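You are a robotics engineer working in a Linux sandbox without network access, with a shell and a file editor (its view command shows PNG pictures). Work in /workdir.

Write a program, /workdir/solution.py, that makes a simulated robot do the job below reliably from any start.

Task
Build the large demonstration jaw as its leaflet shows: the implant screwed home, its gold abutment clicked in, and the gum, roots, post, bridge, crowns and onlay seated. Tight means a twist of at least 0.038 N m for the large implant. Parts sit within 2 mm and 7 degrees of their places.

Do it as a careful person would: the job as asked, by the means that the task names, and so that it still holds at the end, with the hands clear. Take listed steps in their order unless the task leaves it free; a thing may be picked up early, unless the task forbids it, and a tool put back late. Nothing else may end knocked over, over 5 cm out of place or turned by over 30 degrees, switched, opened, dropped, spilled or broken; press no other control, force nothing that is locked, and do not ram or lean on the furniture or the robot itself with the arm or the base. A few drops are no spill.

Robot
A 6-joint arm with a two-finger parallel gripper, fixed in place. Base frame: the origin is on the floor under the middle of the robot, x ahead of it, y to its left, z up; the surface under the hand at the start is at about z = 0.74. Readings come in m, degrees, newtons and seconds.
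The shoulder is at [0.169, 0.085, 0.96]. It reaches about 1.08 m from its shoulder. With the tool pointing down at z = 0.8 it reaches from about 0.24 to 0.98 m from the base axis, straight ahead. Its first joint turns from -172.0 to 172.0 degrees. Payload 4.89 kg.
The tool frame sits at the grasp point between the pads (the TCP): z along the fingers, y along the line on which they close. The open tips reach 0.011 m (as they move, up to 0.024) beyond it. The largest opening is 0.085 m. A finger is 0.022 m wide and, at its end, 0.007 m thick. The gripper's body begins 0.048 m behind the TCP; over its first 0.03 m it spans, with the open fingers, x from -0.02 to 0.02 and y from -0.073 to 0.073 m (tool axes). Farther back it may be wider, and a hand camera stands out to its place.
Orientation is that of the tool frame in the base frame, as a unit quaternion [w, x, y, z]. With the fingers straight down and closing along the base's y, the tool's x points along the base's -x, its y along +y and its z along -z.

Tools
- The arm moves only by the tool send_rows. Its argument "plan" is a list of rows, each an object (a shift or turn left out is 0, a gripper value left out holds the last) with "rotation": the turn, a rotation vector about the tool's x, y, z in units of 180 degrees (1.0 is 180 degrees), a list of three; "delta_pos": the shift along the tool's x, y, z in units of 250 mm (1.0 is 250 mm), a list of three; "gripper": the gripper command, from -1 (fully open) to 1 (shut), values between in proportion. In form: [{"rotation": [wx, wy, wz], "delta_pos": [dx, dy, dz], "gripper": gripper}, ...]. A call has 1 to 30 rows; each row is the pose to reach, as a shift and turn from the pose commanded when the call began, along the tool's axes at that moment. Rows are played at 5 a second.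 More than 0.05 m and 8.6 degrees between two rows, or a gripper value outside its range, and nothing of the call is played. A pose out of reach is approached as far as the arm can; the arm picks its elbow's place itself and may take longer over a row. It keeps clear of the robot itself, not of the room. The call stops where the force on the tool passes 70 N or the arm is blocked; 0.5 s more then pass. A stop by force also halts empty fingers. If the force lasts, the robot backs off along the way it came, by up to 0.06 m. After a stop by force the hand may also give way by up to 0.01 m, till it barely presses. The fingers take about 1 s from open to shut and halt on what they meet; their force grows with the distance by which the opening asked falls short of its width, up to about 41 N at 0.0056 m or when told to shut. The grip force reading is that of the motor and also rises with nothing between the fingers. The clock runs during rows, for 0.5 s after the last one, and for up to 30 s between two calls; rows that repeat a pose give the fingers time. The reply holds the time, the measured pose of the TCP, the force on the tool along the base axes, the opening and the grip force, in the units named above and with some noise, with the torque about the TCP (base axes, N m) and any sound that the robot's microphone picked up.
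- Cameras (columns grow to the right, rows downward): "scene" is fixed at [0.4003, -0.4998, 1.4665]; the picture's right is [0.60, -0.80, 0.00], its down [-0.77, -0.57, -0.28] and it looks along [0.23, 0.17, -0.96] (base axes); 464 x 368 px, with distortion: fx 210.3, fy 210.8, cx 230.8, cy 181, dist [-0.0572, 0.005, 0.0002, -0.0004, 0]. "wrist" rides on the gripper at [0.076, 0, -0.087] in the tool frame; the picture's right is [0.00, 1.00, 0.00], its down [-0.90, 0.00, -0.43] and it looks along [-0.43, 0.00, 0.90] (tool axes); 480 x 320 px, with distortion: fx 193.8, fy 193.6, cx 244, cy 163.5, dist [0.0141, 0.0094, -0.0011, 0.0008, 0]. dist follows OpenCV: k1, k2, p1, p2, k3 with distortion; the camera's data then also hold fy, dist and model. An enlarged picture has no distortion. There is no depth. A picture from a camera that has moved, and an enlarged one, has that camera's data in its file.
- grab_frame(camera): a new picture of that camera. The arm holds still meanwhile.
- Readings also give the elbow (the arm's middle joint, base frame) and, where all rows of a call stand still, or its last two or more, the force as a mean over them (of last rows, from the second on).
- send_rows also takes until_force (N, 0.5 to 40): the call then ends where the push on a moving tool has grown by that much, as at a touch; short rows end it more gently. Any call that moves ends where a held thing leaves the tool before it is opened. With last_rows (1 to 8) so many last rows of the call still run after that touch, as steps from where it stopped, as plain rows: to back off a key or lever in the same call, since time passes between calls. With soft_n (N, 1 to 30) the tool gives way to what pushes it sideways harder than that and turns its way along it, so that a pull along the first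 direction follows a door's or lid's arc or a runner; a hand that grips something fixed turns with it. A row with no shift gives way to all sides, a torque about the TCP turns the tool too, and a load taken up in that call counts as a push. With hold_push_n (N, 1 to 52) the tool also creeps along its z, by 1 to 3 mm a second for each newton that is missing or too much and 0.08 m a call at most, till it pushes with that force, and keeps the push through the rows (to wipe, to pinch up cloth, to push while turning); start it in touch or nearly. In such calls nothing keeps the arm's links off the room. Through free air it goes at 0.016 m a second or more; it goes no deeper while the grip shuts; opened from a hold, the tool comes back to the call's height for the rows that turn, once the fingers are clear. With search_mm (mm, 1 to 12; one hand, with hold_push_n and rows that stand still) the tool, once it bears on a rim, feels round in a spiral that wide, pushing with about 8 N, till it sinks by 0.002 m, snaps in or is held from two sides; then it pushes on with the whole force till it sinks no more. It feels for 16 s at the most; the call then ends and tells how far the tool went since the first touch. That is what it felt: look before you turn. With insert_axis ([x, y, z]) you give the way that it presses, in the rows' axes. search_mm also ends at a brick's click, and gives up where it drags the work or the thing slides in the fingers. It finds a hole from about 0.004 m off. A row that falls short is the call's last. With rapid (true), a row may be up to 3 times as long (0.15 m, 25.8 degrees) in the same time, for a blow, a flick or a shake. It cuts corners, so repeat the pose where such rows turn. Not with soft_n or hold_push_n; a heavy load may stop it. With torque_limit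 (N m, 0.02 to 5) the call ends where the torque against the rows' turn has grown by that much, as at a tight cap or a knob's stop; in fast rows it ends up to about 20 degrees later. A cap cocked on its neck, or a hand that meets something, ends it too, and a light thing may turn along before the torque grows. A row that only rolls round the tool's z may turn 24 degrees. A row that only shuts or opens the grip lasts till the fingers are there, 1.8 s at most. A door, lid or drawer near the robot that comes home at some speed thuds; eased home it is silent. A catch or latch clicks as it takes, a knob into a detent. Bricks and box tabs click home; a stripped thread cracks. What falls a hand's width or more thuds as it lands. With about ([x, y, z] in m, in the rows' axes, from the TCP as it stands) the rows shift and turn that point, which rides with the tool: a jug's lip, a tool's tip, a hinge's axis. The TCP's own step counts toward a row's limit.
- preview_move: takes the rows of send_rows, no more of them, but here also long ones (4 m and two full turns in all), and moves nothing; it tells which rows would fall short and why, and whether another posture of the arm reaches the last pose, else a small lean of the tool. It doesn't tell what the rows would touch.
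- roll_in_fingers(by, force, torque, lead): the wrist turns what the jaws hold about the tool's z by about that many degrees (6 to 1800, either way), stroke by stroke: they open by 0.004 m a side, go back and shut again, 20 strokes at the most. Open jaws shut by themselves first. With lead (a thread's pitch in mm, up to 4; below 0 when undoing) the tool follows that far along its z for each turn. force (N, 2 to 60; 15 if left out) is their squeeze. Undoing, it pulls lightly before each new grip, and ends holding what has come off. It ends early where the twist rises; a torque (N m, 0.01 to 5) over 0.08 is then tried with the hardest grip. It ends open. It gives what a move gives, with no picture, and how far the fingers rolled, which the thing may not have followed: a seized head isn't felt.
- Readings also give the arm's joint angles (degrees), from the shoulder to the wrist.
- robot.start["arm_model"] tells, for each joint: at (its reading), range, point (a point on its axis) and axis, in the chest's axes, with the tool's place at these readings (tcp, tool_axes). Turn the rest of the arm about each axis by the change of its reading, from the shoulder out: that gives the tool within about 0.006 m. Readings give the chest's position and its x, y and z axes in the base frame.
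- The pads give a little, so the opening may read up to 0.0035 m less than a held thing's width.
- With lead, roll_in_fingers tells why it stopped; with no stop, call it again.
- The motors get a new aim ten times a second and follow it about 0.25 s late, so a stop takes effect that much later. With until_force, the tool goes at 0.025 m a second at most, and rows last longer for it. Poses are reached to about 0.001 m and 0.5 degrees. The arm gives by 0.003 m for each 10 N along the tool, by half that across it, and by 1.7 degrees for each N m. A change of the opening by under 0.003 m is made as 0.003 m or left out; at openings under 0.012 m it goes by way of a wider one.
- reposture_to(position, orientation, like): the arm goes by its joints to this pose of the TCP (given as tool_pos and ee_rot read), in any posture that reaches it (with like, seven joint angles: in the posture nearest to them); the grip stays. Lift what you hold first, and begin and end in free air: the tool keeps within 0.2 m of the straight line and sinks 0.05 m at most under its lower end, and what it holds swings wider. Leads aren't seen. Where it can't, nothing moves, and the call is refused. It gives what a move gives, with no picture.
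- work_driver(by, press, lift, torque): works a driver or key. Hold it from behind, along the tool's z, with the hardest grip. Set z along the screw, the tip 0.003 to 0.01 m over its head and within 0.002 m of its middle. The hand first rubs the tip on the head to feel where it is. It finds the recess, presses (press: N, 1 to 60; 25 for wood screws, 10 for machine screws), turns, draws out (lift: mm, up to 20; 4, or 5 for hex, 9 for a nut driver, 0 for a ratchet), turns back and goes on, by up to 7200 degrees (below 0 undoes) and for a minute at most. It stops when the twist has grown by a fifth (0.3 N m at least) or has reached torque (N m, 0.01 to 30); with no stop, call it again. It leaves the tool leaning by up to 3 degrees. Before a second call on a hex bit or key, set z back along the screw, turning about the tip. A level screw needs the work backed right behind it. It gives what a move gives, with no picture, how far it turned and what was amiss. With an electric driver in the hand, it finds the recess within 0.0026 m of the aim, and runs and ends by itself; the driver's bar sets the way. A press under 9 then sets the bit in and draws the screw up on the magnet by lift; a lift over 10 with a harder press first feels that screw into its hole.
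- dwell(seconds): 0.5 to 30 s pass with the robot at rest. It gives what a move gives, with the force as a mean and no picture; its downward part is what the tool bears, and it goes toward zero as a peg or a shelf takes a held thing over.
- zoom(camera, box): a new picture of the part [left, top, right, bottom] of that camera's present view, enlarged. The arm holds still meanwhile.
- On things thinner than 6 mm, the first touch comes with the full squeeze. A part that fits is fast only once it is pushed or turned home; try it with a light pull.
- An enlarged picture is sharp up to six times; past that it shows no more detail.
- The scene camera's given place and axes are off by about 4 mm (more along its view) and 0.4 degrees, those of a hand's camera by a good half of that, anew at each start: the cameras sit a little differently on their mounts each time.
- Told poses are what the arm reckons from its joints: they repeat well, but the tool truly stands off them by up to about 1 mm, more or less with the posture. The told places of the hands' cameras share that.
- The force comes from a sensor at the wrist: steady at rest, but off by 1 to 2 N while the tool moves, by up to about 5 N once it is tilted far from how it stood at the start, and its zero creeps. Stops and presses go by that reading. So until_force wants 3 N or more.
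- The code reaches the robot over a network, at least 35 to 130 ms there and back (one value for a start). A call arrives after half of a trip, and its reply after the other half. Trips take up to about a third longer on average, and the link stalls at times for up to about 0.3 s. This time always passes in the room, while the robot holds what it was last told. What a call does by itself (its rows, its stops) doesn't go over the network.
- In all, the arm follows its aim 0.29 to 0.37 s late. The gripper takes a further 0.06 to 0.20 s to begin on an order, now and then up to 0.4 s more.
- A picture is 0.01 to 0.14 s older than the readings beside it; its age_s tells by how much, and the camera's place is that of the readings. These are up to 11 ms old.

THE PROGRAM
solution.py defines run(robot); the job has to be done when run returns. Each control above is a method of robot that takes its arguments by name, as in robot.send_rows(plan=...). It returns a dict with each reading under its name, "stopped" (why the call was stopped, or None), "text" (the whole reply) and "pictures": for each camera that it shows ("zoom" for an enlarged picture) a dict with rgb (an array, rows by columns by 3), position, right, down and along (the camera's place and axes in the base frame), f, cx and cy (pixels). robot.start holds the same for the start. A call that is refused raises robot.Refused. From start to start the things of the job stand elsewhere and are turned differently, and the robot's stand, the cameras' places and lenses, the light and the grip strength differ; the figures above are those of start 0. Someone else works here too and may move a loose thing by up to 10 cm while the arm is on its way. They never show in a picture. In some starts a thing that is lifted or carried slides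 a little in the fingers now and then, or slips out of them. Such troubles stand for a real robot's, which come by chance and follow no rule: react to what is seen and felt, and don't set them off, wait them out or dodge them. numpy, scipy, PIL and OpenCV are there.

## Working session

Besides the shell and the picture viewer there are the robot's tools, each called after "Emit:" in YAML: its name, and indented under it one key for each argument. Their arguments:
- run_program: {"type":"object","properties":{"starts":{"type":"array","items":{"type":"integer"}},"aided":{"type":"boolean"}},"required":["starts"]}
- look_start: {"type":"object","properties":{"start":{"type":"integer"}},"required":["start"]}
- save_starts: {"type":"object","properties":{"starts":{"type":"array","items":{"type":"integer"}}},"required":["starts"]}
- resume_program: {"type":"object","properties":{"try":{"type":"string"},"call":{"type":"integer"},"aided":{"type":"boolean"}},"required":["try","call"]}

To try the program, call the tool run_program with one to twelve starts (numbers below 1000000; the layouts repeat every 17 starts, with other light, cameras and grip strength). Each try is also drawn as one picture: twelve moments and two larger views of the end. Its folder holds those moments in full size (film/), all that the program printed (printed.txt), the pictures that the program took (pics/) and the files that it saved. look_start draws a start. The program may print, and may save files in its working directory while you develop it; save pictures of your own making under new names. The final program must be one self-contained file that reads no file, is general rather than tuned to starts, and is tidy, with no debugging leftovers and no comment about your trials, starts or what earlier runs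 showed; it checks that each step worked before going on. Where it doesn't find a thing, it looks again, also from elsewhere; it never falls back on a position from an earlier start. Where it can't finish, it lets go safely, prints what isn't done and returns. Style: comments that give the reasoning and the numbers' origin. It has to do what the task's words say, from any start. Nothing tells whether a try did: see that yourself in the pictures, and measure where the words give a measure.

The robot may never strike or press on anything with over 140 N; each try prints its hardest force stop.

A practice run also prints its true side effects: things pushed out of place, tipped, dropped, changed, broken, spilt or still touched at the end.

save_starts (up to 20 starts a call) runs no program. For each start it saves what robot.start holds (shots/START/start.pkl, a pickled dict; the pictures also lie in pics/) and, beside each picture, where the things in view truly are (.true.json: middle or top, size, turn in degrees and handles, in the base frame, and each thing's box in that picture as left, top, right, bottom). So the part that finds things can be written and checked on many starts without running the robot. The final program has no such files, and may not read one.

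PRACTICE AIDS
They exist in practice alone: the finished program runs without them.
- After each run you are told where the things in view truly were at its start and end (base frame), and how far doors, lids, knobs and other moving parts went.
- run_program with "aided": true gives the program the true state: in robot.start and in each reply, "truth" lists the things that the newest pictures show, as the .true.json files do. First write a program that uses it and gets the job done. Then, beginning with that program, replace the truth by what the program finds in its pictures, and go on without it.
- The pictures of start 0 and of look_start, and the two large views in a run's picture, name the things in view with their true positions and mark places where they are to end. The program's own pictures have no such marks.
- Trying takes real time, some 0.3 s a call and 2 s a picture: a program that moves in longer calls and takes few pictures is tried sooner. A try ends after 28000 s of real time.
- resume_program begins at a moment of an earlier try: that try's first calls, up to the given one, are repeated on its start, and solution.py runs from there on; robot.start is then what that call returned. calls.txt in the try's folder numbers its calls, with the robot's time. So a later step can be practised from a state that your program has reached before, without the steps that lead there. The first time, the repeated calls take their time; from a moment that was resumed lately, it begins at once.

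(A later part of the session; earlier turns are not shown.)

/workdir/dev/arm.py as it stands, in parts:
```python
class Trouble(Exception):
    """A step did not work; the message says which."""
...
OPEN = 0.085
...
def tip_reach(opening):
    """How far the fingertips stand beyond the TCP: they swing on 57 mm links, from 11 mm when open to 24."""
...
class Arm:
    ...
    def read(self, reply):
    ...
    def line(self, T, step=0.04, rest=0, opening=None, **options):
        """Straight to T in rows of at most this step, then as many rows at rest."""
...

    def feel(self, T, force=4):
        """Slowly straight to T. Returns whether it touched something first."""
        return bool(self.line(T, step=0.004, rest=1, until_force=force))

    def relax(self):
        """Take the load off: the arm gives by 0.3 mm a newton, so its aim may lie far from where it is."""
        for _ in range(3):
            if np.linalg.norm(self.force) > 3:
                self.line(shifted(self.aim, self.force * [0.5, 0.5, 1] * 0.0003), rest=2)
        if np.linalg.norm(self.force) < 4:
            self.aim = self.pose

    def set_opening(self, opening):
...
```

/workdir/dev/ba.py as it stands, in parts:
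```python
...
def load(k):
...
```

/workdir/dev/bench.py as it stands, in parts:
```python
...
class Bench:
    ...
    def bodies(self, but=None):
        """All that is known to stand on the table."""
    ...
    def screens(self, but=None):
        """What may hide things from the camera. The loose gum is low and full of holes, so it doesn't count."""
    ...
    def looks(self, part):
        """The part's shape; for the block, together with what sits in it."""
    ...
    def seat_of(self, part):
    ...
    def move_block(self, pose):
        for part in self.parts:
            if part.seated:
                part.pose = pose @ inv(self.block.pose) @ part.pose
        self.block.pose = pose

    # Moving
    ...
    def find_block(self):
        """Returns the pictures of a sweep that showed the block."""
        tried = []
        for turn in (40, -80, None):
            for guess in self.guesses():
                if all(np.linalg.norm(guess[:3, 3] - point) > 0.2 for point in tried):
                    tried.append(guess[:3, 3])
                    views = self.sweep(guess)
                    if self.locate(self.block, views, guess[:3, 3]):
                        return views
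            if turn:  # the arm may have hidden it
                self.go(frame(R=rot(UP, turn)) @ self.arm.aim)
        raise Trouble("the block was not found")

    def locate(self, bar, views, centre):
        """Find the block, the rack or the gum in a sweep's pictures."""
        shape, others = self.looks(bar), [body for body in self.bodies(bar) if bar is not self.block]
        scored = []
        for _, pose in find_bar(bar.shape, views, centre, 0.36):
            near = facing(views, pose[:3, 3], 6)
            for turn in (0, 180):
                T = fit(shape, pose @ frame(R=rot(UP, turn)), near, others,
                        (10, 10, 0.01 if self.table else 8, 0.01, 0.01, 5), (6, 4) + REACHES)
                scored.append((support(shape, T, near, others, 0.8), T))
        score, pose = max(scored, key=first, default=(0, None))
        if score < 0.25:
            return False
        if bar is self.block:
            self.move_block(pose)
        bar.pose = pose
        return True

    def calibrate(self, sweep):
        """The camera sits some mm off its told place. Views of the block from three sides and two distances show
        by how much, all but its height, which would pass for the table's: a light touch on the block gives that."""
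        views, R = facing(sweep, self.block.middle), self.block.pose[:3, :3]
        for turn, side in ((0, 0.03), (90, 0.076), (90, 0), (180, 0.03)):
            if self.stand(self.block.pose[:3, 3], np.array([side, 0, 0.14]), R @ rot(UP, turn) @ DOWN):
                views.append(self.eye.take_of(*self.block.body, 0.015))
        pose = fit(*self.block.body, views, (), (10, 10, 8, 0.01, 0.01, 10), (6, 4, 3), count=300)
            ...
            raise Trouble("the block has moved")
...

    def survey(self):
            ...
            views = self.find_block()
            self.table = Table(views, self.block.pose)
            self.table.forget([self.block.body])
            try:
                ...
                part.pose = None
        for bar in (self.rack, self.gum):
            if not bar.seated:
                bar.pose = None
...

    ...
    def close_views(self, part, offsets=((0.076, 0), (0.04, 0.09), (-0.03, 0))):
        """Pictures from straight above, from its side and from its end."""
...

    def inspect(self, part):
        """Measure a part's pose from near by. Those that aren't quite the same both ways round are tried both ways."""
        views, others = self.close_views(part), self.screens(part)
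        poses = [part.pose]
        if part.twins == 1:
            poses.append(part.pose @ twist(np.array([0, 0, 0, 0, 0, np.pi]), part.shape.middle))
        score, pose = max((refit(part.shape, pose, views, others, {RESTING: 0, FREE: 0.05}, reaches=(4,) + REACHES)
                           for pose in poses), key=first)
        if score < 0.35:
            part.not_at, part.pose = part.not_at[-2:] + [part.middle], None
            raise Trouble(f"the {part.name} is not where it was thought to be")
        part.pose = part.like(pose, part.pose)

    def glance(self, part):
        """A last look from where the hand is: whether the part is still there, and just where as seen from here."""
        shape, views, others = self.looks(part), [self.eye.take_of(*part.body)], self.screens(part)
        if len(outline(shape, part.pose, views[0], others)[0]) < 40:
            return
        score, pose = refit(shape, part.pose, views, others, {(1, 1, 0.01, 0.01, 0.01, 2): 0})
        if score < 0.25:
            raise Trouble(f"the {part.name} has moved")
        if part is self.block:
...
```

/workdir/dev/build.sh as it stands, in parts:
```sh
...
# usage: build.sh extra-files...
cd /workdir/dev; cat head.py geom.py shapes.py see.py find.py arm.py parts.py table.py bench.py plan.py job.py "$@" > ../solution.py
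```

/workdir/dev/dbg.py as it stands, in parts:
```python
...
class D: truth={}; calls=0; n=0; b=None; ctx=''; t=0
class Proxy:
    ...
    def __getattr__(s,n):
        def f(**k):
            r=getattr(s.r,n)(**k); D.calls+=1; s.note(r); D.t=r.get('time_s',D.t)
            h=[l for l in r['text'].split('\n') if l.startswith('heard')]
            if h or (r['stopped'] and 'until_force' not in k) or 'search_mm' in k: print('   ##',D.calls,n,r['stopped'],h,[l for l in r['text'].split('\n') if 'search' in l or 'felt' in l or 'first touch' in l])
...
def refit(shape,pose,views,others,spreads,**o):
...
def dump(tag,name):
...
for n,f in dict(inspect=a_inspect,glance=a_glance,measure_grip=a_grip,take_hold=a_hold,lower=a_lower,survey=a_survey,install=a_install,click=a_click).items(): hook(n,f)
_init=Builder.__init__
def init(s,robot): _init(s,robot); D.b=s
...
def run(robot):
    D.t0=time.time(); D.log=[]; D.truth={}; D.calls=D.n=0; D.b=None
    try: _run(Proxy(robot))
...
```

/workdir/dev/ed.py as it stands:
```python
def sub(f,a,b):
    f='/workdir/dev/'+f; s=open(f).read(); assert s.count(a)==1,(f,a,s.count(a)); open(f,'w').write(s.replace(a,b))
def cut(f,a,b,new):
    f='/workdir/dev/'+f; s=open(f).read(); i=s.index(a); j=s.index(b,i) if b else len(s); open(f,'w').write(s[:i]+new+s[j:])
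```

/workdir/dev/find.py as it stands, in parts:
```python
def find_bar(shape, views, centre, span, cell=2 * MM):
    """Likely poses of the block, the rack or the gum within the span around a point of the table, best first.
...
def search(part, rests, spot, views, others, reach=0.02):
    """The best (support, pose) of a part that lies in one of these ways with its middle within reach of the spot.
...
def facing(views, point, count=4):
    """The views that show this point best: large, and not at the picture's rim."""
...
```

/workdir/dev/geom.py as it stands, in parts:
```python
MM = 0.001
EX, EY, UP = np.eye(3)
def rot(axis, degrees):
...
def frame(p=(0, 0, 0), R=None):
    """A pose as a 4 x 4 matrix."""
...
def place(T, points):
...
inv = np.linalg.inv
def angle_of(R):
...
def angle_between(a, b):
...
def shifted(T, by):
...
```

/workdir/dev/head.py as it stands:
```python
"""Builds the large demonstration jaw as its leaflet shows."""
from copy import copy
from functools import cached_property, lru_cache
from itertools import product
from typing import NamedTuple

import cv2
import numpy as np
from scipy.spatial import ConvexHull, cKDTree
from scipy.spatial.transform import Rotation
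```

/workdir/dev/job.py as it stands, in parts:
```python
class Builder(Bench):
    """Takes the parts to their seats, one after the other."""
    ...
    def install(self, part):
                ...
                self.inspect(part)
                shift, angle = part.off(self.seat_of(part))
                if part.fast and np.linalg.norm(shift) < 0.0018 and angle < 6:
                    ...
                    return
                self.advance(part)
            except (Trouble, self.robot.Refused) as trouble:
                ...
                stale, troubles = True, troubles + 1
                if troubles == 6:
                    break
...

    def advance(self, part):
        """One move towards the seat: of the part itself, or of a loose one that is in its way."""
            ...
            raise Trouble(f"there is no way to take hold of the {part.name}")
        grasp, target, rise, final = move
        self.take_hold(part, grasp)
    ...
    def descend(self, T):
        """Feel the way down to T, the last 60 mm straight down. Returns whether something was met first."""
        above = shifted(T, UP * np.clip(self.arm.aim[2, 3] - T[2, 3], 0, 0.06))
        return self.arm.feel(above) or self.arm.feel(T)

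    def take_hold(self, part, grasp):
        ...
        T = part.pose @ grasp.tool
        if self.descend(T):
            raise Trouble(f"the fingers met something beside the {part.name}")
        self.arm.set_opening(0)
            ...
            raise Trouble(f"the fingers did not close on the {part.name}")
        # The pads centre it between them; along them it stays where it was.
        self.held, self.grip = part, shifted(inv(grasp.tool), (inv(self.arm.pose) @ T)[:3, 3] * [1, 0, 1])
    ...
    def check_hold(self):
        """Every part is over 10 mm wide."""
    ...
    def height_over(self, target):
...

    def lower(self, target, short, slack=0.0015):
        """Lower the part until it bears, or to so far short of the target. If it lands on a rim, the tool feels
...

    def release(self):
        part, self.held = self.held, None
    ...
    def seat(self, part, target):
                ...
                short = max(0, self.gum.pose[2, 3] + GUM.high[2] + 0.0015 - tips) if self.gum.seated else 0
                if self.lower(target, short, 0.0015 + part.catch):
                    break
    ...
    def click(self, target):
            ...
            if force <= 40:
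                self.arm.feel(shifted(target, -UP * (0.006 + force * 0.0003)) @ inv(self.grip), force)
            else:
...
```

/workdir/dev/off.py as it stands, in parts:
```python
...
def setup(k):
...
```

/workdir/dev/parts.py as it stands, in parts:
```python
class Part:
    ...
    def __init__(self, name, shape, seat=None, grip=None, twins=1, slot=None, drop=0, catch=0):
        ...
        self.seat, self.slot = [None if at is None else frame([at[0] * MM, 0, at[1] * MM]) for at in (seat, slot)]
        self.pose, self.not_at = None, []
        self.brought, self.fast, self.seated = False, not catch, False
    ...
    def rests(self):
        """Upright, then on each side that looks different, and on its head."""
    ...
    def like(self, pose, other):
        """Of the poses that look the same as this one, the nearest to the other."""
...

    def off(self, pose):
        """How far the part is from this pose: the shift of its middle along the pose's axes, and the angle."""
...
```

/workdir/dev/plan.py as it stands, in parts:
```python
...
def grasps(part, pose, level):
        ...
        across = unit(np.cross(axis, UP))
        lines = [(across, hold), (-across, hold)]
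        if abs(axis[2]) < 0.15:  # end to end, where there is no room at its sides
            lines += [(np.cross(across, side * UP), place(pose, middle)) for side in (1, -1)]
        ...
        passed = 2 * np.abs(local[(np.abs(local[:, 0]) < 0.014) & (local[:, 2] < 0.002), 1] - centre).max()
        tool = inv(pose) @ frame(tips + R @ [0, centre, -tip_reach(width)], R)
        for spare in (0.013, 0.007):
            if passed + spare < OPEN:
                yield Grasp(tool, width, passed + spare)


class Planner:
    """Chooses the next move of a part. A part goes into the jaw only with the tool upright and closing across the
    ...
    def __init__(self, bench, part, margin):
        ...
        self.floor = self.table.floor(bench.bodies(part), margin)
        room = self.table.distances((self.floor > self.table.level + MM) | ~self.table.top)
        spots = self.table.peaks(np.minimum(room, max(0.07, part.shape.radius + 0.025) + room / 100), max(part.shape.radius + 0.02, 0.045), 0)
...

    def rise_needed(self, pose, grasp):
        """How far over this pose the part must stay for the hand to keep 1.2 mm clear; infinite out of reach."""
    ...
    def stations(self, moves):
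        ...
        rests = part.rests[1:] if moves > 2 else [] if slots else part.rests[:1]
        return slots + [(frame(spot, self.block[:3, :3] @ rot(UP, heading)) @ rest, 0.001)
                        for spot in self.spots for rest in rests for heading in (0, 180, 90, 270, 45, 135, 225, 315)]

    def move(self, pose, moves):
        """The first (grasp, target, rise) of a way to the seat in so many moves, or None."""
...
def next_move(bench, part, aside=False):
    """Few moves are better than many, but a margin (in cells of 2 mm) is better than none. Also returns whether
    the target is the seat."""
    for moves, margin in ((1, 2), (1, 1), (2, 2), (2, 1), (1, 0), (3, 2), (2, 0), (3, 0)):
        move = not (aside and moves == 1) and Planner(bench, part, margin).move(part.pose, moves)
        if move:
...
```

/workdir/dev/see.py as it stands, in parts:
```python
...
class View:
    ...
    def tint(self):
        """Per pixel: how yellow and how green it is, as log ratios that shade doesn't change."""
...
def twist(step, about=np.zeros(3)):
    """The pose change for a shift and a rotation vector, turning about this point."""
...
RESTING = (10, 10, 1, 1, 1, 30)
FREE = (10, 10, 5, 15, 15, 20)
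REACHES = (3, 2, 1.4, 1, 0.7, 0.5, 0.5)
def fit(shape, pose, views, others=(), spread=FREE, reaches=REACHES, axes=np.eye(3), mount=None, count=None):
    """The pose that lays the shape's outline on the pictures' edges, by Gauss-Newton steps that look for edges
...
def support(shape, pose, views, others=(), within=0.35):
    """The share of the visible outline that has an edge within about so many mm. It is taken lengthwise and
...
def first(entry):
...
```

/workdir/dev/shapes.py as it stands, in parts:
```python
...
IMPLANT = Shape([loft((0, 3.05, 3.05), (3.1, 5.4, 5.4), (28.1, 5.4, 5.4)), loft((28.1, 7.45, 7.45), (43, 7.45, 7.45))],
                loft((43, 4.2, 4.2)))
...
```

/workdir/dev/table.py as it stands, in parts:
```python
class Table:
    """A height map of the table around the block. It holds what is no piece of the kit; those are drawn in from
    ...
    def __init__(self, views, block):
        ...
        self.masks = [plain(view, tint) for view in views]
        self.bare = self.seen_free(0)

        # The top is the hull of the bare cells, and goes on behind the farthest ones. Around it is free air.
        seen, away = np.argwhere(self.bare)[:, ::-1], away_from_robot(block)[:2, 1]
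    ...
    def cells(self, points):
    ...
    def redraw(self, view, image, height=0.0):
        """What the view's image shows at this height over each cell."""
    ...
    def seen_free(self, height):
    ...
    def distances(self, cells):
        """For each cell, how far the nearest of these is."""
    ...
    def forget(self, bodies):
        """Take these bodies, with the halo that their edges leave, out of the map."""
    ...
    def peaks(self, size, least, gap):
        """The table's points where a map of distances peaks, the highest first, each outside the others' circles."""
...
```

View /workdir/m1.png

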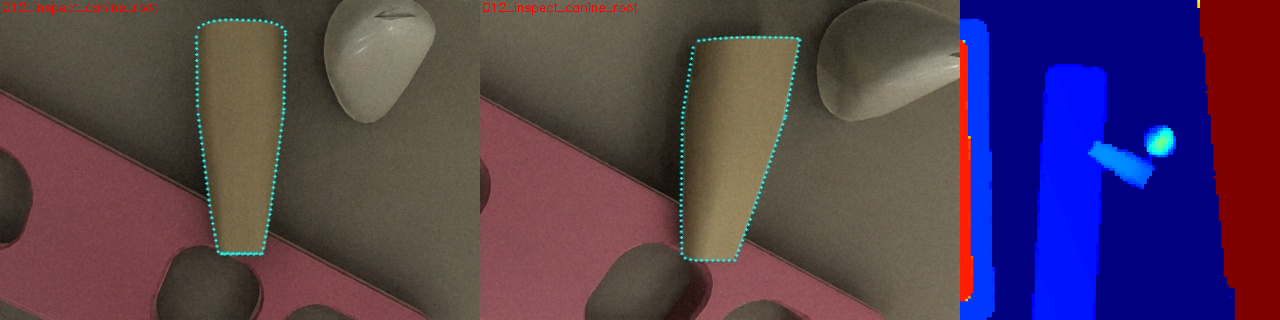

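```bash
cd /workdir/dev; python3 - <<'EOF'
from ed import *
cut('arm.py','    def feel(self','    def relax(','''    def feel(self, T, force=4):
        """Slowly straight to T. Returns whether something is in the way. The force reads a few newtons off while the
        tool moves, so a stop over 3.5 mm from the end counts only if a second go gets no farther."""
        stop = None
        while self.line(T, step=0.004, rest=1, until_force=force):
            here = self.pose[:3, 3]
            if np.linalg.norm(here - T[:3, 3]) < 0.0035 or (stop is not None and np.linalg.norm(here - stop) < 0.0007):
                return True
            stop = here
        return False

''')
# table: card
sub('table.py','''        self.bare = self.seen_free(0)
''','''        self.bare = self.seen_free(0)
        self.card = sum(self.redraw(view, np.uint8(view.tint[..., 0] - tint[0] < -0.8)) for view in views) > 0
''')
# planner
sub('plan.py','''        lines = [(across, hold), (-across, hold)]
''','''        lines = [(side * across, point) for point in (hold, place(pose, middle)) for side in (1, -1)]
''')
sub('plan.py','''        tool = inv(pose) @ frame(tips + R @ [0, centre, -tip_reach(width)], R)
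        for spare in (0.013, 0.007):
            if passed + spare < OPEN:
''','''        for spare in (0.013, 0.007):
            if passed + spare < OPEN:
                tool = inv(pose) @ frame(tips + R @ [0, centre, -tip_reach(width)], R)
''')
cut('plan.py','''        room = self.table.distances(''','''    def rise_needed(''','''        self.room = self.table.distances((self.floor > self.table.level + MM) | ~self.table.top)
        # Spots near the block are best; the flat card at the table's end is a last resort.
        spots = self.table.peaks(np.minimum(self.room, 0.07 + self.room / 100), 0.04, 0)
        self.spots = sorted((spot for spot in spots if 0.4 < np.linalg.norm(spot[:2]) < 0.88), key=lambda spot:
                            np.linalg.norm(spot - self.block[:3, 3]) + 0.3 * self.table.card[self.table.cells(spot)])

''')
cut('plan.py','''        return slots + [(frame(spot''','''    def move(self''','''        poses = (frame(spot, self.block[:3, :3] @ rot(UP, heading)) @ rest
                 for spot in self.spots for rest in rests for heading in (0, 180, 90, 270, 45, 135, 225, 315))
        free = (pose for pose in poses if self.room[self.table.cells(place(pose, part.shape.points))].min() > 0.012)
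        return slots + [(pose, 0.001) for pose in islice(free, 32 * len(rests))]

''')
sub('head.py','import product','import islice, product')
sub('plan.py','''((1, 2), (1, 1), (2, 2), (2, 1), (1, 0), (3, 2), (2, 0), (3, 0)):
        move = not (aside and moves == 1) and Planner(bench, part, margin).move(part.pose, moves)''','''((1, 2), (1, 1), (2, 2), (1, 0), (2, 1), (3, 2), (2, 0), (3, 0)):
        move = not (aside and moves == 1) and Planner(bench, part, margin + part.bumps).move(part.pose, moves)''')
sub('plan.py','''is better than none. Also returns whether
    the target is the seat."""''','''is better than none, and it grows
    each time that the fingers have met something. Also returns whether the target is the seat."""''')
sub('parts.py','self.pose, self.not_at = None, []','self.pose, self.guessed, self.not_at, self.bumps = None, False, [], 0')
sub('parts.py','''    def off(self, pose):''','''    def lose(self):
        """It isn't here. If a survey took something else for it, the next is not to do so again."""
        self.not_at, self.pose = self.not_at + [self.middle] * self.guessed, None

    def off(self, pose):''')
sub('bench.py','''            part.pose = pose

    # Looking closely''','''            part.pose, part.guessed = pose, True

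    # Looking closely''')
cut('bench.py','''    def inspect(self, part):''','''    def glance(''','''    def inspect(self, part):
        """Measure a part's pose from near by. Those that aren't quite the same both ways round are tried both ways.
        A poor match is searched for within 20 mm, since it may have rolled or been nudged."""
        views, others = self.close_views(part), self.screens(part)

        def measured(pose):
            poses = [pose] + [pose @ twist(np.r_[0, 0, 0, 0, 0, np.pi], part.shape.middle)] * (part.twins == 1)
            return [refit(part.shape, T, views, others, {RESTING: 0, FREE: 0.05}, reaches=(4,) + REACHES) for T in poses]

        found = measured(part.pose)
        if max(found, key=first)[0] < 0.55:
            spot = part.middle * [1, 1, 0]
            score, pose = search(part, [shifted(part.pose, -spot)], spot, views, others)
            found += measured(pose) if score else []
        score, pose = max(found, key=first)
        if score < 0.42:
            part.lose()
            raise Trouble(f"the {part.name} is not where it was thought to be")
        part.pose = part.like(pose, part.pose)

''')
cut('bench.py','''    def locate(self''','''    def calibrate(''','''    def locate(self, bar, views, centre, spread=(10, 10, 0.01, 0.01, 0.01, 5)):
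        """Find the block, the rack or the gum in a sweep's pictures, around this point and at its level."""
        shape, others = self.looks(bar), [body for body in self.bodies(bar) if bar is not self.block]
        scored = []
        for _, pose in find_bar(bar.shape, views, centre, 0.36):
            near = facing(views, pose[:3, 3], 6)
            for turn in (0, 180):
                T = fit(shape, pose @ frame(R=rot(UP, turn)), near, others, spread, (6, 4) + REACHES)
                scored.append((support(shape, T, near, others, 0.8), T))
        score, pose = max(scored, key=first, default=(0, None))
        if score < (0.4 if bar is self.gum else 0.25):
            return False
        if bar is self.block:
            self.move_block(pose)
        bar.pose = pose
        return True

''')
sub('bench.py','if self.locate(self.block, views, guess[:3, 3]):','if self.locate(self.block, views, guess[:3, 3], (10, 10, 8, 0.01, 0.01, 5)):')
cut('bench.py','''        for bar in (self.rack, self.gum):
            if not bar.seated''','''        self.table = Table(views, self.block.pose)
        self.find_parts''','''        self.rack.pose, centre = None, self.block.pose[:3, 3]
        self.locate(self.rack, views, centre)
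        # Off the table, the gum can only be on the block or across the rack.
        if not self.gum.seated and not self.locate(self.gum, views, centre):
            any(self.locate(self.gum, views, centre + UP * height, (10, 10, 15, 15, 15, 10)) for height in (0.055, 0.036, 0.02))
''')
cut('job.py','''                shift, angle = part.off(''','''                self.advance(part)''','''                if part.brought and not self.in_place(part) and part.near(self.seat_of(part)):
                    self.glance(self.block)  # it may have shifted as the part went in
                if self.in_place(part):
                    part.seated = True
                    return
''')
sub('job.py','troubles == 6','troubles == 7')
cut('job.py','''    def advance(self, part):''','''        grasp, target, rise, final = move''','''    def in_place(self, part):
        """A little inside the 2 mm and 7 degrees that are allowed."""
        shift, angle = part.off(self.seat_of(part))
        return part.fast and np.linalg.norm(shift) < 0.0018 and angle < 6

    def neighbours(self, part, within):
        """The loose parts so near to this one as seen from above, the nearest first."""
        tree = cKDTree(place(part.pose, part.shape.cloud)[:, :2])
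        gaps = [(tree.query(place(other.pose, other.shape.cloud)[::3, :2])[0].min(), other) for other in self.parts
                if other.pose is not None and other not in (part, self.gum) and not other.brought]
        return [other for gap, other in sorted(gaps, key=first) if gap < within]

    def advance(self, wanted):
        """One move towards the seat: of the part itself, or else of a loose one that lies on it or is in the way of
        the fingers, or in the way of such a one."""
        queue = (wanted is self.gum and self.neighbours(wanted, 0.003)) or [wanted]
        for part in queue:
            if part is not wanted:
                self.inspect(part)
            move = next_move(self, part, aside=part is not wanted)
            if move:
                break
            queue += [other for other in self.neighbours(part, 0.045) if other not in queue]
        else:
            wanted.lose()
            raise Trouble("there is no way to take hold of it")
''')
sub('job.py','''        if self.descend(T):
''','''        if self.descend(T) and np.linalg.norm((self.arm.pose - T)[:3, 3]) > 0.0015:
            part.bumps += 1
''')
sub('job.py','''        # The pads centre it between''','''        part.guessed, part.not_at, part.bumps = False, [], 0
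        # The pads centre it between''')
cut('job.py','''    def lower(self''','''    def release(''','''    def lower(self, target, short, slack=0.002):
        """Lower the part until it bears, or to so far short of the target. Returns whether it got there. If it lands
        on a rim it is tried beside that, in steps of the holes' play; feeling round under load would drag the light
        block or rack along."""
        for x, y in ((0, 0), (1.3, 0), (-1.3, 0), (0, 1.3), (0, -1.3), (2.6, 0), (-2.6, 0)):
            T = shifted(target, UP * (short or -0.002)) @ inv(self.grip) @ frame([x * MM, y * MM, 0])
            self.descend(T)
            if self.height_over(target) > short + slack:
                self.arm.feel(T, 9)
            self.check_hold()
            if self.height_over(target) <= short + slack:
                return True
            self.arm.line(shifted(self.arm.aim, UP * 0.005))
        return False

''')
sub('job.py','self.lower(target, short, 0.0015 + part.catch)','self.lower(target, short, 0.002 + part.catch)')
sub('job.py','''self.arm.feel(shifted(target, -UP * (0.006 + force * 0.0003)) @ inv(self.grip), force)''','''deeper = shifted(target, -UP * (0.006 + force * 0.0003))
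                self.arm.line(deeper @ inv(self.grip), step=0.004, rest=1, until_force=force)''')
sub('job.py','''        return self.arm.feel(above) or self.arm.feel(T)''','''        return (np.linalg.norm((self.arm.aim - above)[:3, 3]) > 0.0005 or angle_of(inv(above) @ self.arm.aim) > 0.3) \\
            and self.arm.feel(above) or self.arm.feel(T)''') if 0 else 0
# debugging: call log, planner log
sub('dbg.py',"            h=[l for l","""            if 'tool_pos' in r: D.file.write('%d %s %s %s %s F %s M %s w %.1f %s\\n'%(D.calls,n,len(k.get('plan',[])),{a:b for a,b in k.items() if a!='plan'},np.array(r['tool_pos'])*1000,r['ft_force'],r['moment'],r['grip_width']*1000,(r['stopped'] or '')[:40]))
            h=[l for l""")
sub('dbg.py',"D.t0=time.time();","D.t0=time.time(); D.file=open('replies.txt','w',buffering=1);")
sub('dbg.py',"_init=Builder.__init__","""_next=next_move
def next_move(b,p,aside=False):
    t0=time.process_time(); m=_next(b,p,aside)
    if not m or not m[3]:
        print('  plan',p.name,m and (place(inv(b.block.pose),m[1][:3,3])*1000,'%.0f'%angle_between(m[1][:3,2],UP)),'%.0fs'%(time.process_time()-t0))
        t=copy(b.table); t.views=t.masks=None; D.k=getattr(D,'k',0)+1
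        if not m: pickle.dump((t.__dict__,{q.name:(q.pose,q.seated) for q in b.parts+[b.block,b.rack]},p.name),open('noplan%d.pkl'%D.k,'wb'))
    return m
_init=Builder.__init__""")
EOF
./build.sh dbg.py; cd ..; python3 -c "import solution"; export OMP_NUM_THREADS=1 OPENBLAS_NUM_THREADS=1; cat > /tmp/t.py <<'EOF'
exec(open('/workdir/dev/off.py').read())
for k,name in ((11,'canine root'),(5,'gum')):
    class R: start=pickle.load(open(f'/workdir/shots/{k}/start.pkl','rb'))
    b=Builder(R); V,T,B,bodies=setup(k); b.table=Table(V,B); b.table.forget(bodies)
    L=pickle.load(open(f'/workdir/runs/024_start{k}/log.pkl','rb'))
    e=[e for e in L if e[2]==name][0]
    for p in b.parts+[b.block,b.rack]: p.pose,p.seated=e[5][p.name]
    b.table.forget(b.bodies()+[(IMPLANT,frame(T['large implant']['centre'])@frame([0,0,-.007],rot(UP,T['large implant']['yaw']))@b.parts[0].rests[1])])
    for p in [q for q in b.parts if q.name in (name,'pointed crown')]:
        t0=time.time(); m=next_move(b,p,k==11); print(p.name,[q.name for q in b.neighbours(p,.045)],m and (angle_between((p.pose@m[0].tool)[:3,2],-UP),place(inv(b.block.pose),m[1][:3,3])*1000,m[3]),time.time()-t0)
        if k==5: print([Planner(b,p,m).move(p.pose,2) and place(inv(b.block.pose),Planner(b,p,m).move(p.pose,2)[1][:3,3])*1000 for m in (2,1)],bool(Planner(b,p,0).move(p.pose,1)))
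EOF
python3 /tmp/t.py
```

```text
canine root ['pointed crown'] None 0.2464606761932373
pointed crown ['canine root'] (np.float64(35.05713605277486), array([136.82,  84.49,   1.1 ]), False) 0.08456826210021973
gum ['drilled molar'] (np.float64(12.033275579954813), array([-14.23, 121.62,   0.4 ]), False) 0.22823691368103027
[None, None] False
pointed crown [] (np.float64(0.3708349179810891), array([-70. ,   0. ,  67.4]), True) 0.014055252075195312
[array([ 16.42, 155.74,   0.4 ]), array([-130.51,  -78.12,    0.4 ])] True
```

```bash
cd /workdir; ls; ls dev; wc -l dev/*.py solution.py; cat dev/build.sh; ls runs | tail -20
```

```text
data
dev
m1.png
m2.png
m3.png
pics
runs
shots
solution.py
start0
arm.py
ba.py
base.py
bench.py
block.pkl
build.sh
dbg.py
e1.py
e2.py
e3.py
ed.py
exp.py
find.py
fit_block.py
fit_parts.py
geom.py
head.py
job.py
mont.py
off.py
ortho.py
parts.pkl
parts.py
plan.py
rep.sh
see.py
shapes.py
shapes0.py
t_id.py
t_plan.py
table.py
vs.py
   160 dev/arm.py
    76 dev/ba.py
    84 dev/base.py
   305 dev/bench.py
    94 dev/dbg.py
    11 dev/e1.py
    30 dev/e2.py
     9 dev/e3.py
     4 dev/ed.py
    87 dev/exp.py
    77 dev/find.py
    12 dev/fit_block.py
    19 dev/fit_parts.py
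   150 dev/geom.py
    10 dev/head.py
   250 dev/job.py
    11 dev/mont.py
    29 dev/off.py
    14 dev/ortho.py
   120 dev/parts.py
   124 dev/plan.py
   253 dev/see.py
    68 dev/shapes.py
    60 dev/shapes0.py
    11 dev/t_id.py
    29 dev/t_plan.py
   122 dev/table.py
    11 dev/vs.py
  1733 solution.py
  3963 total
#!/bin/bash
# usage: build.sh extra-files...
cd /workdir/dev; cat head.py geom.py shapes.py see.py find.py arm.py parts.py table.py bench.py plan.py job.py "$@" > ../solution.py
019_start1
020_start17
020_start18
020_start19
020_start20
020_start21
020_start22
020_start23
020_start24
020_start25
021_start1
022_start1
023_start1
023_start3
024_start0
024_start11
024_start2
024_start4
024_start5
024_start6
```

```bash
cd /workdir/dev; cat head.py geom.py shapes.py
```

```text
"""Builds the large demonstration jaw as its leaflet shows."""
from copy import copy
from functools import cached_property, lru_cache
from itertools import islice, product
from typing import NamedTuple

import cv2
import numpy as np
from scipy.spatial import ConvexHull, cKDTree
from scipy.spatial.transform import Rotation

MM = 0.001
EX, EY, UP = np.eye(3)


def rot(axis, degrees):
    axis = np.asarray(axis, float)
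    return Rotation.from_rotvec(axis / np.linalg.norm(axis) * np.radians(degrees)).as_matrix()


def frame(p=(0, 0, 0), R=None):
    """A pose as a 4 x 4 matrix."""
    T = np.eye(4)
    T[:3, 3] = p
    if R is not None:
        T[:3, :3] = R
    return T


def place(T, points):
    return np.asarray(points) @ T[:3, :3].T + T[:3, 3]


inv = np.linalg.inv


def angle_of(R):
    return np.degrees(np.linalg.norm(Rotation.from_matrix(R[:3, :3]).as_rotvec()))


def angle_between(a, b):
    return np.degrees(np.arctan2(np.linalg.norm(np.cross(a, b)), a @ b))


def yaw_of(T):
    return np.degrees(np.arctan2(T[1, 0], T[0, 0]))


def wrap(degrees):
    return (degrees + 180) % 360 - 180


def unit(v):
    return v / max(np.linalg.norm(v), 1e-12)


def ring(z, a, b, r=None, x=0.0):
    """A level ring of 28 points (mm): half sizes a and b, corner radius r; an ellipse without r."""
    if r is None:
        t = (np.arange(28) + 0.5) * np.pi / 14
        return np.c_[x + a * np.cos(t), b * np.sin(t), np.full(28, z)]
    quarter = np.repeat(np.arange(4), 7)
    t = (quarter + np.tile(np.linspace(0, 1, 7), 4)) * np.pi / 2
    sx, sy = np.array([1, -1, -1, 1])[quarter], np.array([1, 1, -1, -1])[quarter]
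    return np.c_[x + sx * (a - r) + r * np.cos(t), sy * (b - r) + r * np.sin(t), np.full(28, z)]


def tooth_ring(z, a, b, power, x=0.0, y=0.0, taper=0.0, slope=0.0, saddle=0.0, cusps=0.0):
    """A ring of a crown (mm): a superellipse that narrows along y and whose height waves."""
    t = np.arange(28) * np.pi / 14
    c, s = np.cos(t), np.sin(t)
    r = (np.abs(c) ** power + np.abs(s) ** power) ** (-1 / power)
    return np.c_[x + a * r * c * (1 + taper * r * s), y + b * r * s,
                 z + slope * s + saddle * np.cos(2 * t) + cusps * np.cos(4 * t)]


class Shape:
    """A mesh of lofted solids, with the rims of holes drawn on their upper faces."""
    samples = 150  # of its outline

    def __init__(self, solids, rims=(), smooth=()):
        points, faces, creases, n = [], [], set(), 28
        k, k1 = np.arange(n), (np.arange(n) + 1) % n
        for number, rings in enumerate(solids):
            rings = np.array(rings)
            base = sum(len(p) for p in points)
            ends = base + rings.size // 3
            points += [rings.reshape(-1, 3), rings[[0, -1]].mean(1)]
            for level in range(len(rings) - 1):
                lo, hi = base + level * n, base + level * n + n
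                faces += [np.c_[lo + k, lo + k1, hi + k1], np.c_[lo + k, hi + k1, hi + k]]
            faces += [np.c_[base + k1, base + k, np.full(n, ends)],
                      np.c_[ends - n + k, ends - n + k1, np.full(n, ends + 1)]]
            if number not in smooth:
                creases |= {tuple(sorted((base + level * n + i, base + level * n + j)))
                            for level in range(len(rings)) for i, j in zip(k, k1)}
        self.faces = np.vstack(faces)
        self.solid_points = sum(len(p) for p in points)
        self.points = np.vstack(points + list(rims)) * MM
        corner = self.points[self.faces]
        normals = np.cross(corner[:, 1] - corner[:, 0], corner[:, 2] - corner[:, 0])
        self.areas = np.linalg.norm(normals, axis=1) / 2
        self.normals = np.vstack([normals / (2 * self.areas[:, None] + 1e-18), UP])
        sides = {}
        for f, face in enumerate(self.faces):
            for i in range(3):
                sides.setdefault(tuple(sorted((face[i], face[i - 1]))), []).append(f)
        # An edge is a crease where its two faces meet at over 35 degrees.
        rows = [(*e, *f, e in creases and self.normals[f[0]] @ self.normals[f[1]] < 0.82) for e, f in sides.items()]
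        for number in range(len(rims)):
            base = self.solid_points + number * n
            rows += [(base + i, base + j, -1, -1, True) for i, j in zip(k, k1)]
        rows = np.array(rows, int)
        self.edges, self.sides, self.sharp = rows[:, :2], rows[:, 2:4], rows[:, 4] > 0
        self.low, self.high = self.points.min(0), self.points.max(0)
        self.middle = (self.low + self.high) / 2
        self.radius = np.linalg.norm(self.points - self.middle, axis=1).max()

    def joined(self, bodies):
        """This shape and these bodies, (shape, pose) each, as one rigid shape whose outline can be fitted."""
        whole = copy(self)
        whole.samples = 500
        for shape, pose in bodies:
            points, faces = len(whole.points), len(whole.faces)
            whole.points = np.vstack([whole.points, place(pose, shape.points)])
            whole.faces = np.vstack([whole.faces, shape.faces + points])
            whole.edges = np.vstack([whole.edges, shape.edges + points])
            whole.sides = np.vstack([whole.sides, np.where(shape.sides < 0, -1, shape.sides + faces)])
            whole.normals = np.vstack([whole.normals[:-1], shape.normals @ pose[:3, :3].T])
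            whole.sharp = np.r_[whole.sharp, shape.sharp]
        return whole

    @cached_property
    def cloud(self):
        """Points all over the surface, one to 4 square mm."""
        chance = np.random.default_rng(0)
        faces = chance.choice(self.faces, int(self.areas.sum() / (2 * MM) ** 2), p=self.areas / self.areas.sum())
        spread = np.einsum("pc,pck->pk", chance.dirichlet([1, 1, 1], len(faces)), self.points[faces])
        return np.vstack([self.points, spread])

    @lru_cache(None)
    def rest(self, side):
        """How it lies on a level top, with its middle over the origin, when put down on this side: it tips from
        facet to facet until its weight bears on the one that it lies on."""
        facets = ConvexHull(self.points).equations
        downs, heights = facets[:, :3], -facets[:, :3] @ self.cloud.mean(0) - facets[:, 3]
        down = np.array(side, float)
        for _ in range(20):
            down = downs[np.argmax(downs @ down / heights)]
        R = Rotation.align_vectors([-UP], [down])[0].as_matrix()
        return frame(np.r_[-(R @ self.middle)[:2], -(self.points @ R[2]).min()], R)


def between(A, B, share):
    turn = Rotation.from_matrix(A[:3, :3].T @ B[:3, :3]).as_rotvec()
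    return frame(A[:3, 3] + share * (B[:3, 3] - A[:3, 3]), A[:3, :3] @ Rotation.from_rotvec(share * turn).as_matrix())


def shifted(T, by):
    return frame(T[:3, 3] + by, T[:3, :3])


# The kit's shapes in mm, measured from enlarged pictures. Each has its origin in the middle of its foot, with
# z up and x along the jaw as it sits when built. Rows are the arguments of ring or tooth_ring.

def loft(*rows):
    return [ring(*row) for row in rows]


def crown(*rows, pit):
    """Tooth rings, closed by a small one that lies this far over the last."""
    rings = [tooth_ring(*row) for row in rows]
    middle = rings[-1].mean(0)
    return rings + [(rings[-1] - middle) * [0.25, 0.25, 0.1] + middle + [0, 0, pit]]


def sockets(z):
    return loft((z, 8.6, 11.2, 8.5, -70), (z, 9.5, 12.2, 9.4, -22.1),
                (z, 13.4, 14.3, 10.1, 35.5), (z, 13.4, 14.3, 10.1, 68.9))


BLOCK = Shape([loft((0, 111.7, 39.7, 8), (12, 111.7, 39.7, 8)), loft((12, 98.8, 23.9, 9.7), (52, 98.8, 23.9, 9.7))]
              + [loft((52, 2.45, 2.45, None, x), (57.4, 2.45, 2.45, None, x), (59.1, 1.7, 1.7, None, x))
                 for x in (-89, 91)], sockets(52) + loft((52, 6.05, 6.05, None, -45.9)))
RACK = Shape([loft((0, 188, 26, 4), (35.6, 188, 26, 4))],
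             loft((35.6, 14, 14.8, 10.6, -164.5), (35.6, 9.1, 11.6, 8.9, -70.5), (35.6, 6, 6, None, -23.5),
                  (35.6, 14, 14.8, 10.6, 23.5), (35.6, 10, 12.6, 9.8, 117.5)))
GUM = Shape([loft((0, 98.6, 22.6, 9.8), (8.4, 98.6, 22.6, 9.8), (9.3, 97.6, 21.6, 8.8))],
            sockets(9.3) + loft((9.3, 8.45, 8.45, None, -45.9), (9.3, 2.9, 2.9, None, -89), (9.3, 2.9, 2.9, None, 91)),
            smooth=[0])
IMPLANT = Shape([loft((0, 3.05, 3.05), (3.1, 5.4, 5.4), (28.1, 5.4, 5.4)), loft((28.1, 7.45, 7.45), (43, 7.45, 7.45))],
                loft((43, 4.2, 4.2)))
CANINE = Shape([loft((0, 2.7, 5.3, 1.6), (9.8, 4.7, 7.2, 4.5), (31, 7.35, 9.85, 7), (46, 7.35, 9.85, 7.2))],
               loft((46, 3.4, 3.4)))
PREMOLAR = Shape([loft((0, 3.7, 5.9, 2.2), (8.8, 5.8, 8, 5.5), (30.5, 8.5, 10.85, 7.5), (46, 8.5, 10.85, 8.4)),
                  loft((46, 5.5, 7.5), (57.3, 4.5, 6.1), (59.2, 3.2, 4.5))])
MOLAR_BODY = loft((0, 7.6, 8.3, 3.5), (10.6, 10.1, 10.9, 8), (30.4, 12.3, 13.1, 9.3), (46, 12.2, 13.1, 9))
MOLAR = Shape([MOLAR_BODY, loft((46, 8.2, 9.8), (57, 6.7, 8.2), (59.3, 4.8, 6.9))])
DRILLED = Shape([MOLAR_BODY, [tooth_ring(46, 12.3, 13.7, 2.95, 0, -0.3, 0.06),
                              tooth_ring(51.4, 14.6, 15.2, 2.95, 0, -0.1, 0.06),
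                              tooth_ring(59.1, 15.4, 16.4, 2.95, 0, -0.3, 0.07)]], loft((59.1, 8.4, 6.4, 3.1)))
POST = Shape([loft((0, 1.7, 1.7), (1, 2.3, 2.3), (13, 2.3, 2.3)), loft((13, 4.7, 6.7), (23.7, 4, 5.7), (26.4, 2.9, 4))])
ABUTMENT = Shape([loft((0, 2.5, 2.5), (1, 3.2, 3.2), (8, 3.2, 3.2)), loft((8, 7.55, 7.55), (8.7, 7.55, 7.55)),
                  loft((8.7, 5.7, 5.7), (19.2, 4.9, 4.9), (22.1, 3.4, 3.4))])
ONLAY = Shape([loft((0, 6.5, 4, 2), (7, 7, 4.5, 2)), crown(
    (7, 15.1, 16.3, 3.1, 0.1, 0.1, 0.08), (10.7, 15, 16.1, 2.8, -0.2, 0, 0.06, 0, -0.3, -0.9),
    (13.9, 13.1, 15.4, 2.9, 0.6, -0.5, 0.13, 0.6, -0.7, -1.4),
    (18.3, 9.8, 12.7, 3.2, -0.5, 0.2, 0.05, 0.9, 1.2, -1.6), pit=-3)], smooth=[1])
BRIDGE = Shape([crown(
    (0, 8.1, 10.9, 2.6, -31.8, -0.1, 0.01), (5.3, 10, 12.6, 2.9, -31.2, -0.1, 0.02, 0.5, -0.2, 0.6),
    (14, 9.8, 13.5, 2.9, -32.2, -0.1, 0, 0.5, 0.7, 0.3), (20.3, 9.5, 12.4, 2.6, -31.3, -0.2, -0.03, 0.3, 0.2, 0.2),
    (24, 6.9, 10.2, 2.6, -31.9, -0.9, -0.03, 0.3, -0.6, -0.1), pit=-3), crown(
    (1, 12.7, 12.2, 3.1, -4.3, 0.2, 0.04, -0.2, -0.2, -0.3), (4.9, 15.8, 14.2, 3.1, -3.9, 0.2, -0.06, -0.5, 0.1, -0.3),
    (11.4, 17.4, 15.6, 2.9, -4.1, 0.5, -0.07, 0.6, 0, -0.8), (19, 15.7, 14.9, 2.9, -3.9, 0.4, -0.09, 0.2, 0.4, -0.2),
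    (22.9, 12.1, 11.9, 3.3, -4.5, 0.1, -0.03, 0.4, 0.2, -0.4), pit=-3), crown(
    (0, 13.2, 13.1, 2.7, 26.5, 0.1, 0.08), (4.3, 15, 15.1, 3.1, 26.6, 0.3, 0.07, 0.4, 0.2, -0.3),
    (13, 16.1, 16.5, 3.1, 26.5, 0.2, 0.07, -0.1, 0.9, 0.3), (18.9, 14.9, 15.7, 2.7, 26.8, 0, 0.11, 0.1, -0.2, -1),
    (22.2, 12.6, 12.2, 3.6, 26.7, -0.4, 0.13, 0.3, -1.1, -0.4), pit=-3)], smooth=[0, 1, 2])
POINTED = Shape([crown(
    (0, 7.2, 11.1, 2.25, -0.1, 1.6, -0.09), (5, 8.4, 12.5, 2.3, 0.1, 1, -0.06, -0.5, 0.4, 0.5),
    (12, 11.1, 10.9, 1.9, 0.1, -0.2, 0.1, -0.1, 0, -0.1), (21.6, 10.4, 6.1, 2.3, -0.2, -1.1, 0.26, -1.2, -0.4, -0.5),
    (25.7, 8.4, 4.5, 1.6, 0, -0.9, 0.12, -1.2, 0.3, -1.1), (29.5, 3.2, 1.9, 2, 0.2, -0.5, 0, -0.8, -0.3, -0.1),
    pit=1.2)], smooth=[0])
IMPLANT_CROWN = Shape([crown(
    (0, 8.4, 10.6, 2.6, 0, 0.2, -0.11), (5.5, 10.4, 12.8, 2.3, 0, 0, -0.09, -0.4, 0.6, -0.3),
    (10.9, 10.8, 13.6, 2.4, 0, 0.2, -0.09, 0.4, -0.2, -0.4), (17, 10.3, 13, 2.3, 0, 0.2, -0.1, -0.3, -1.1, -0.6),
    (20.7, 9.4, 11.7, 2.3, 0.1, -0.1, 0, -0.1, -2.2, -0.2), (22.9, 8.8, 9.1, 2.1, -0.1, -0.4, 0, 0.1, -3.7, 0.4),
    pit=-1.9)], smooth=[0])
```

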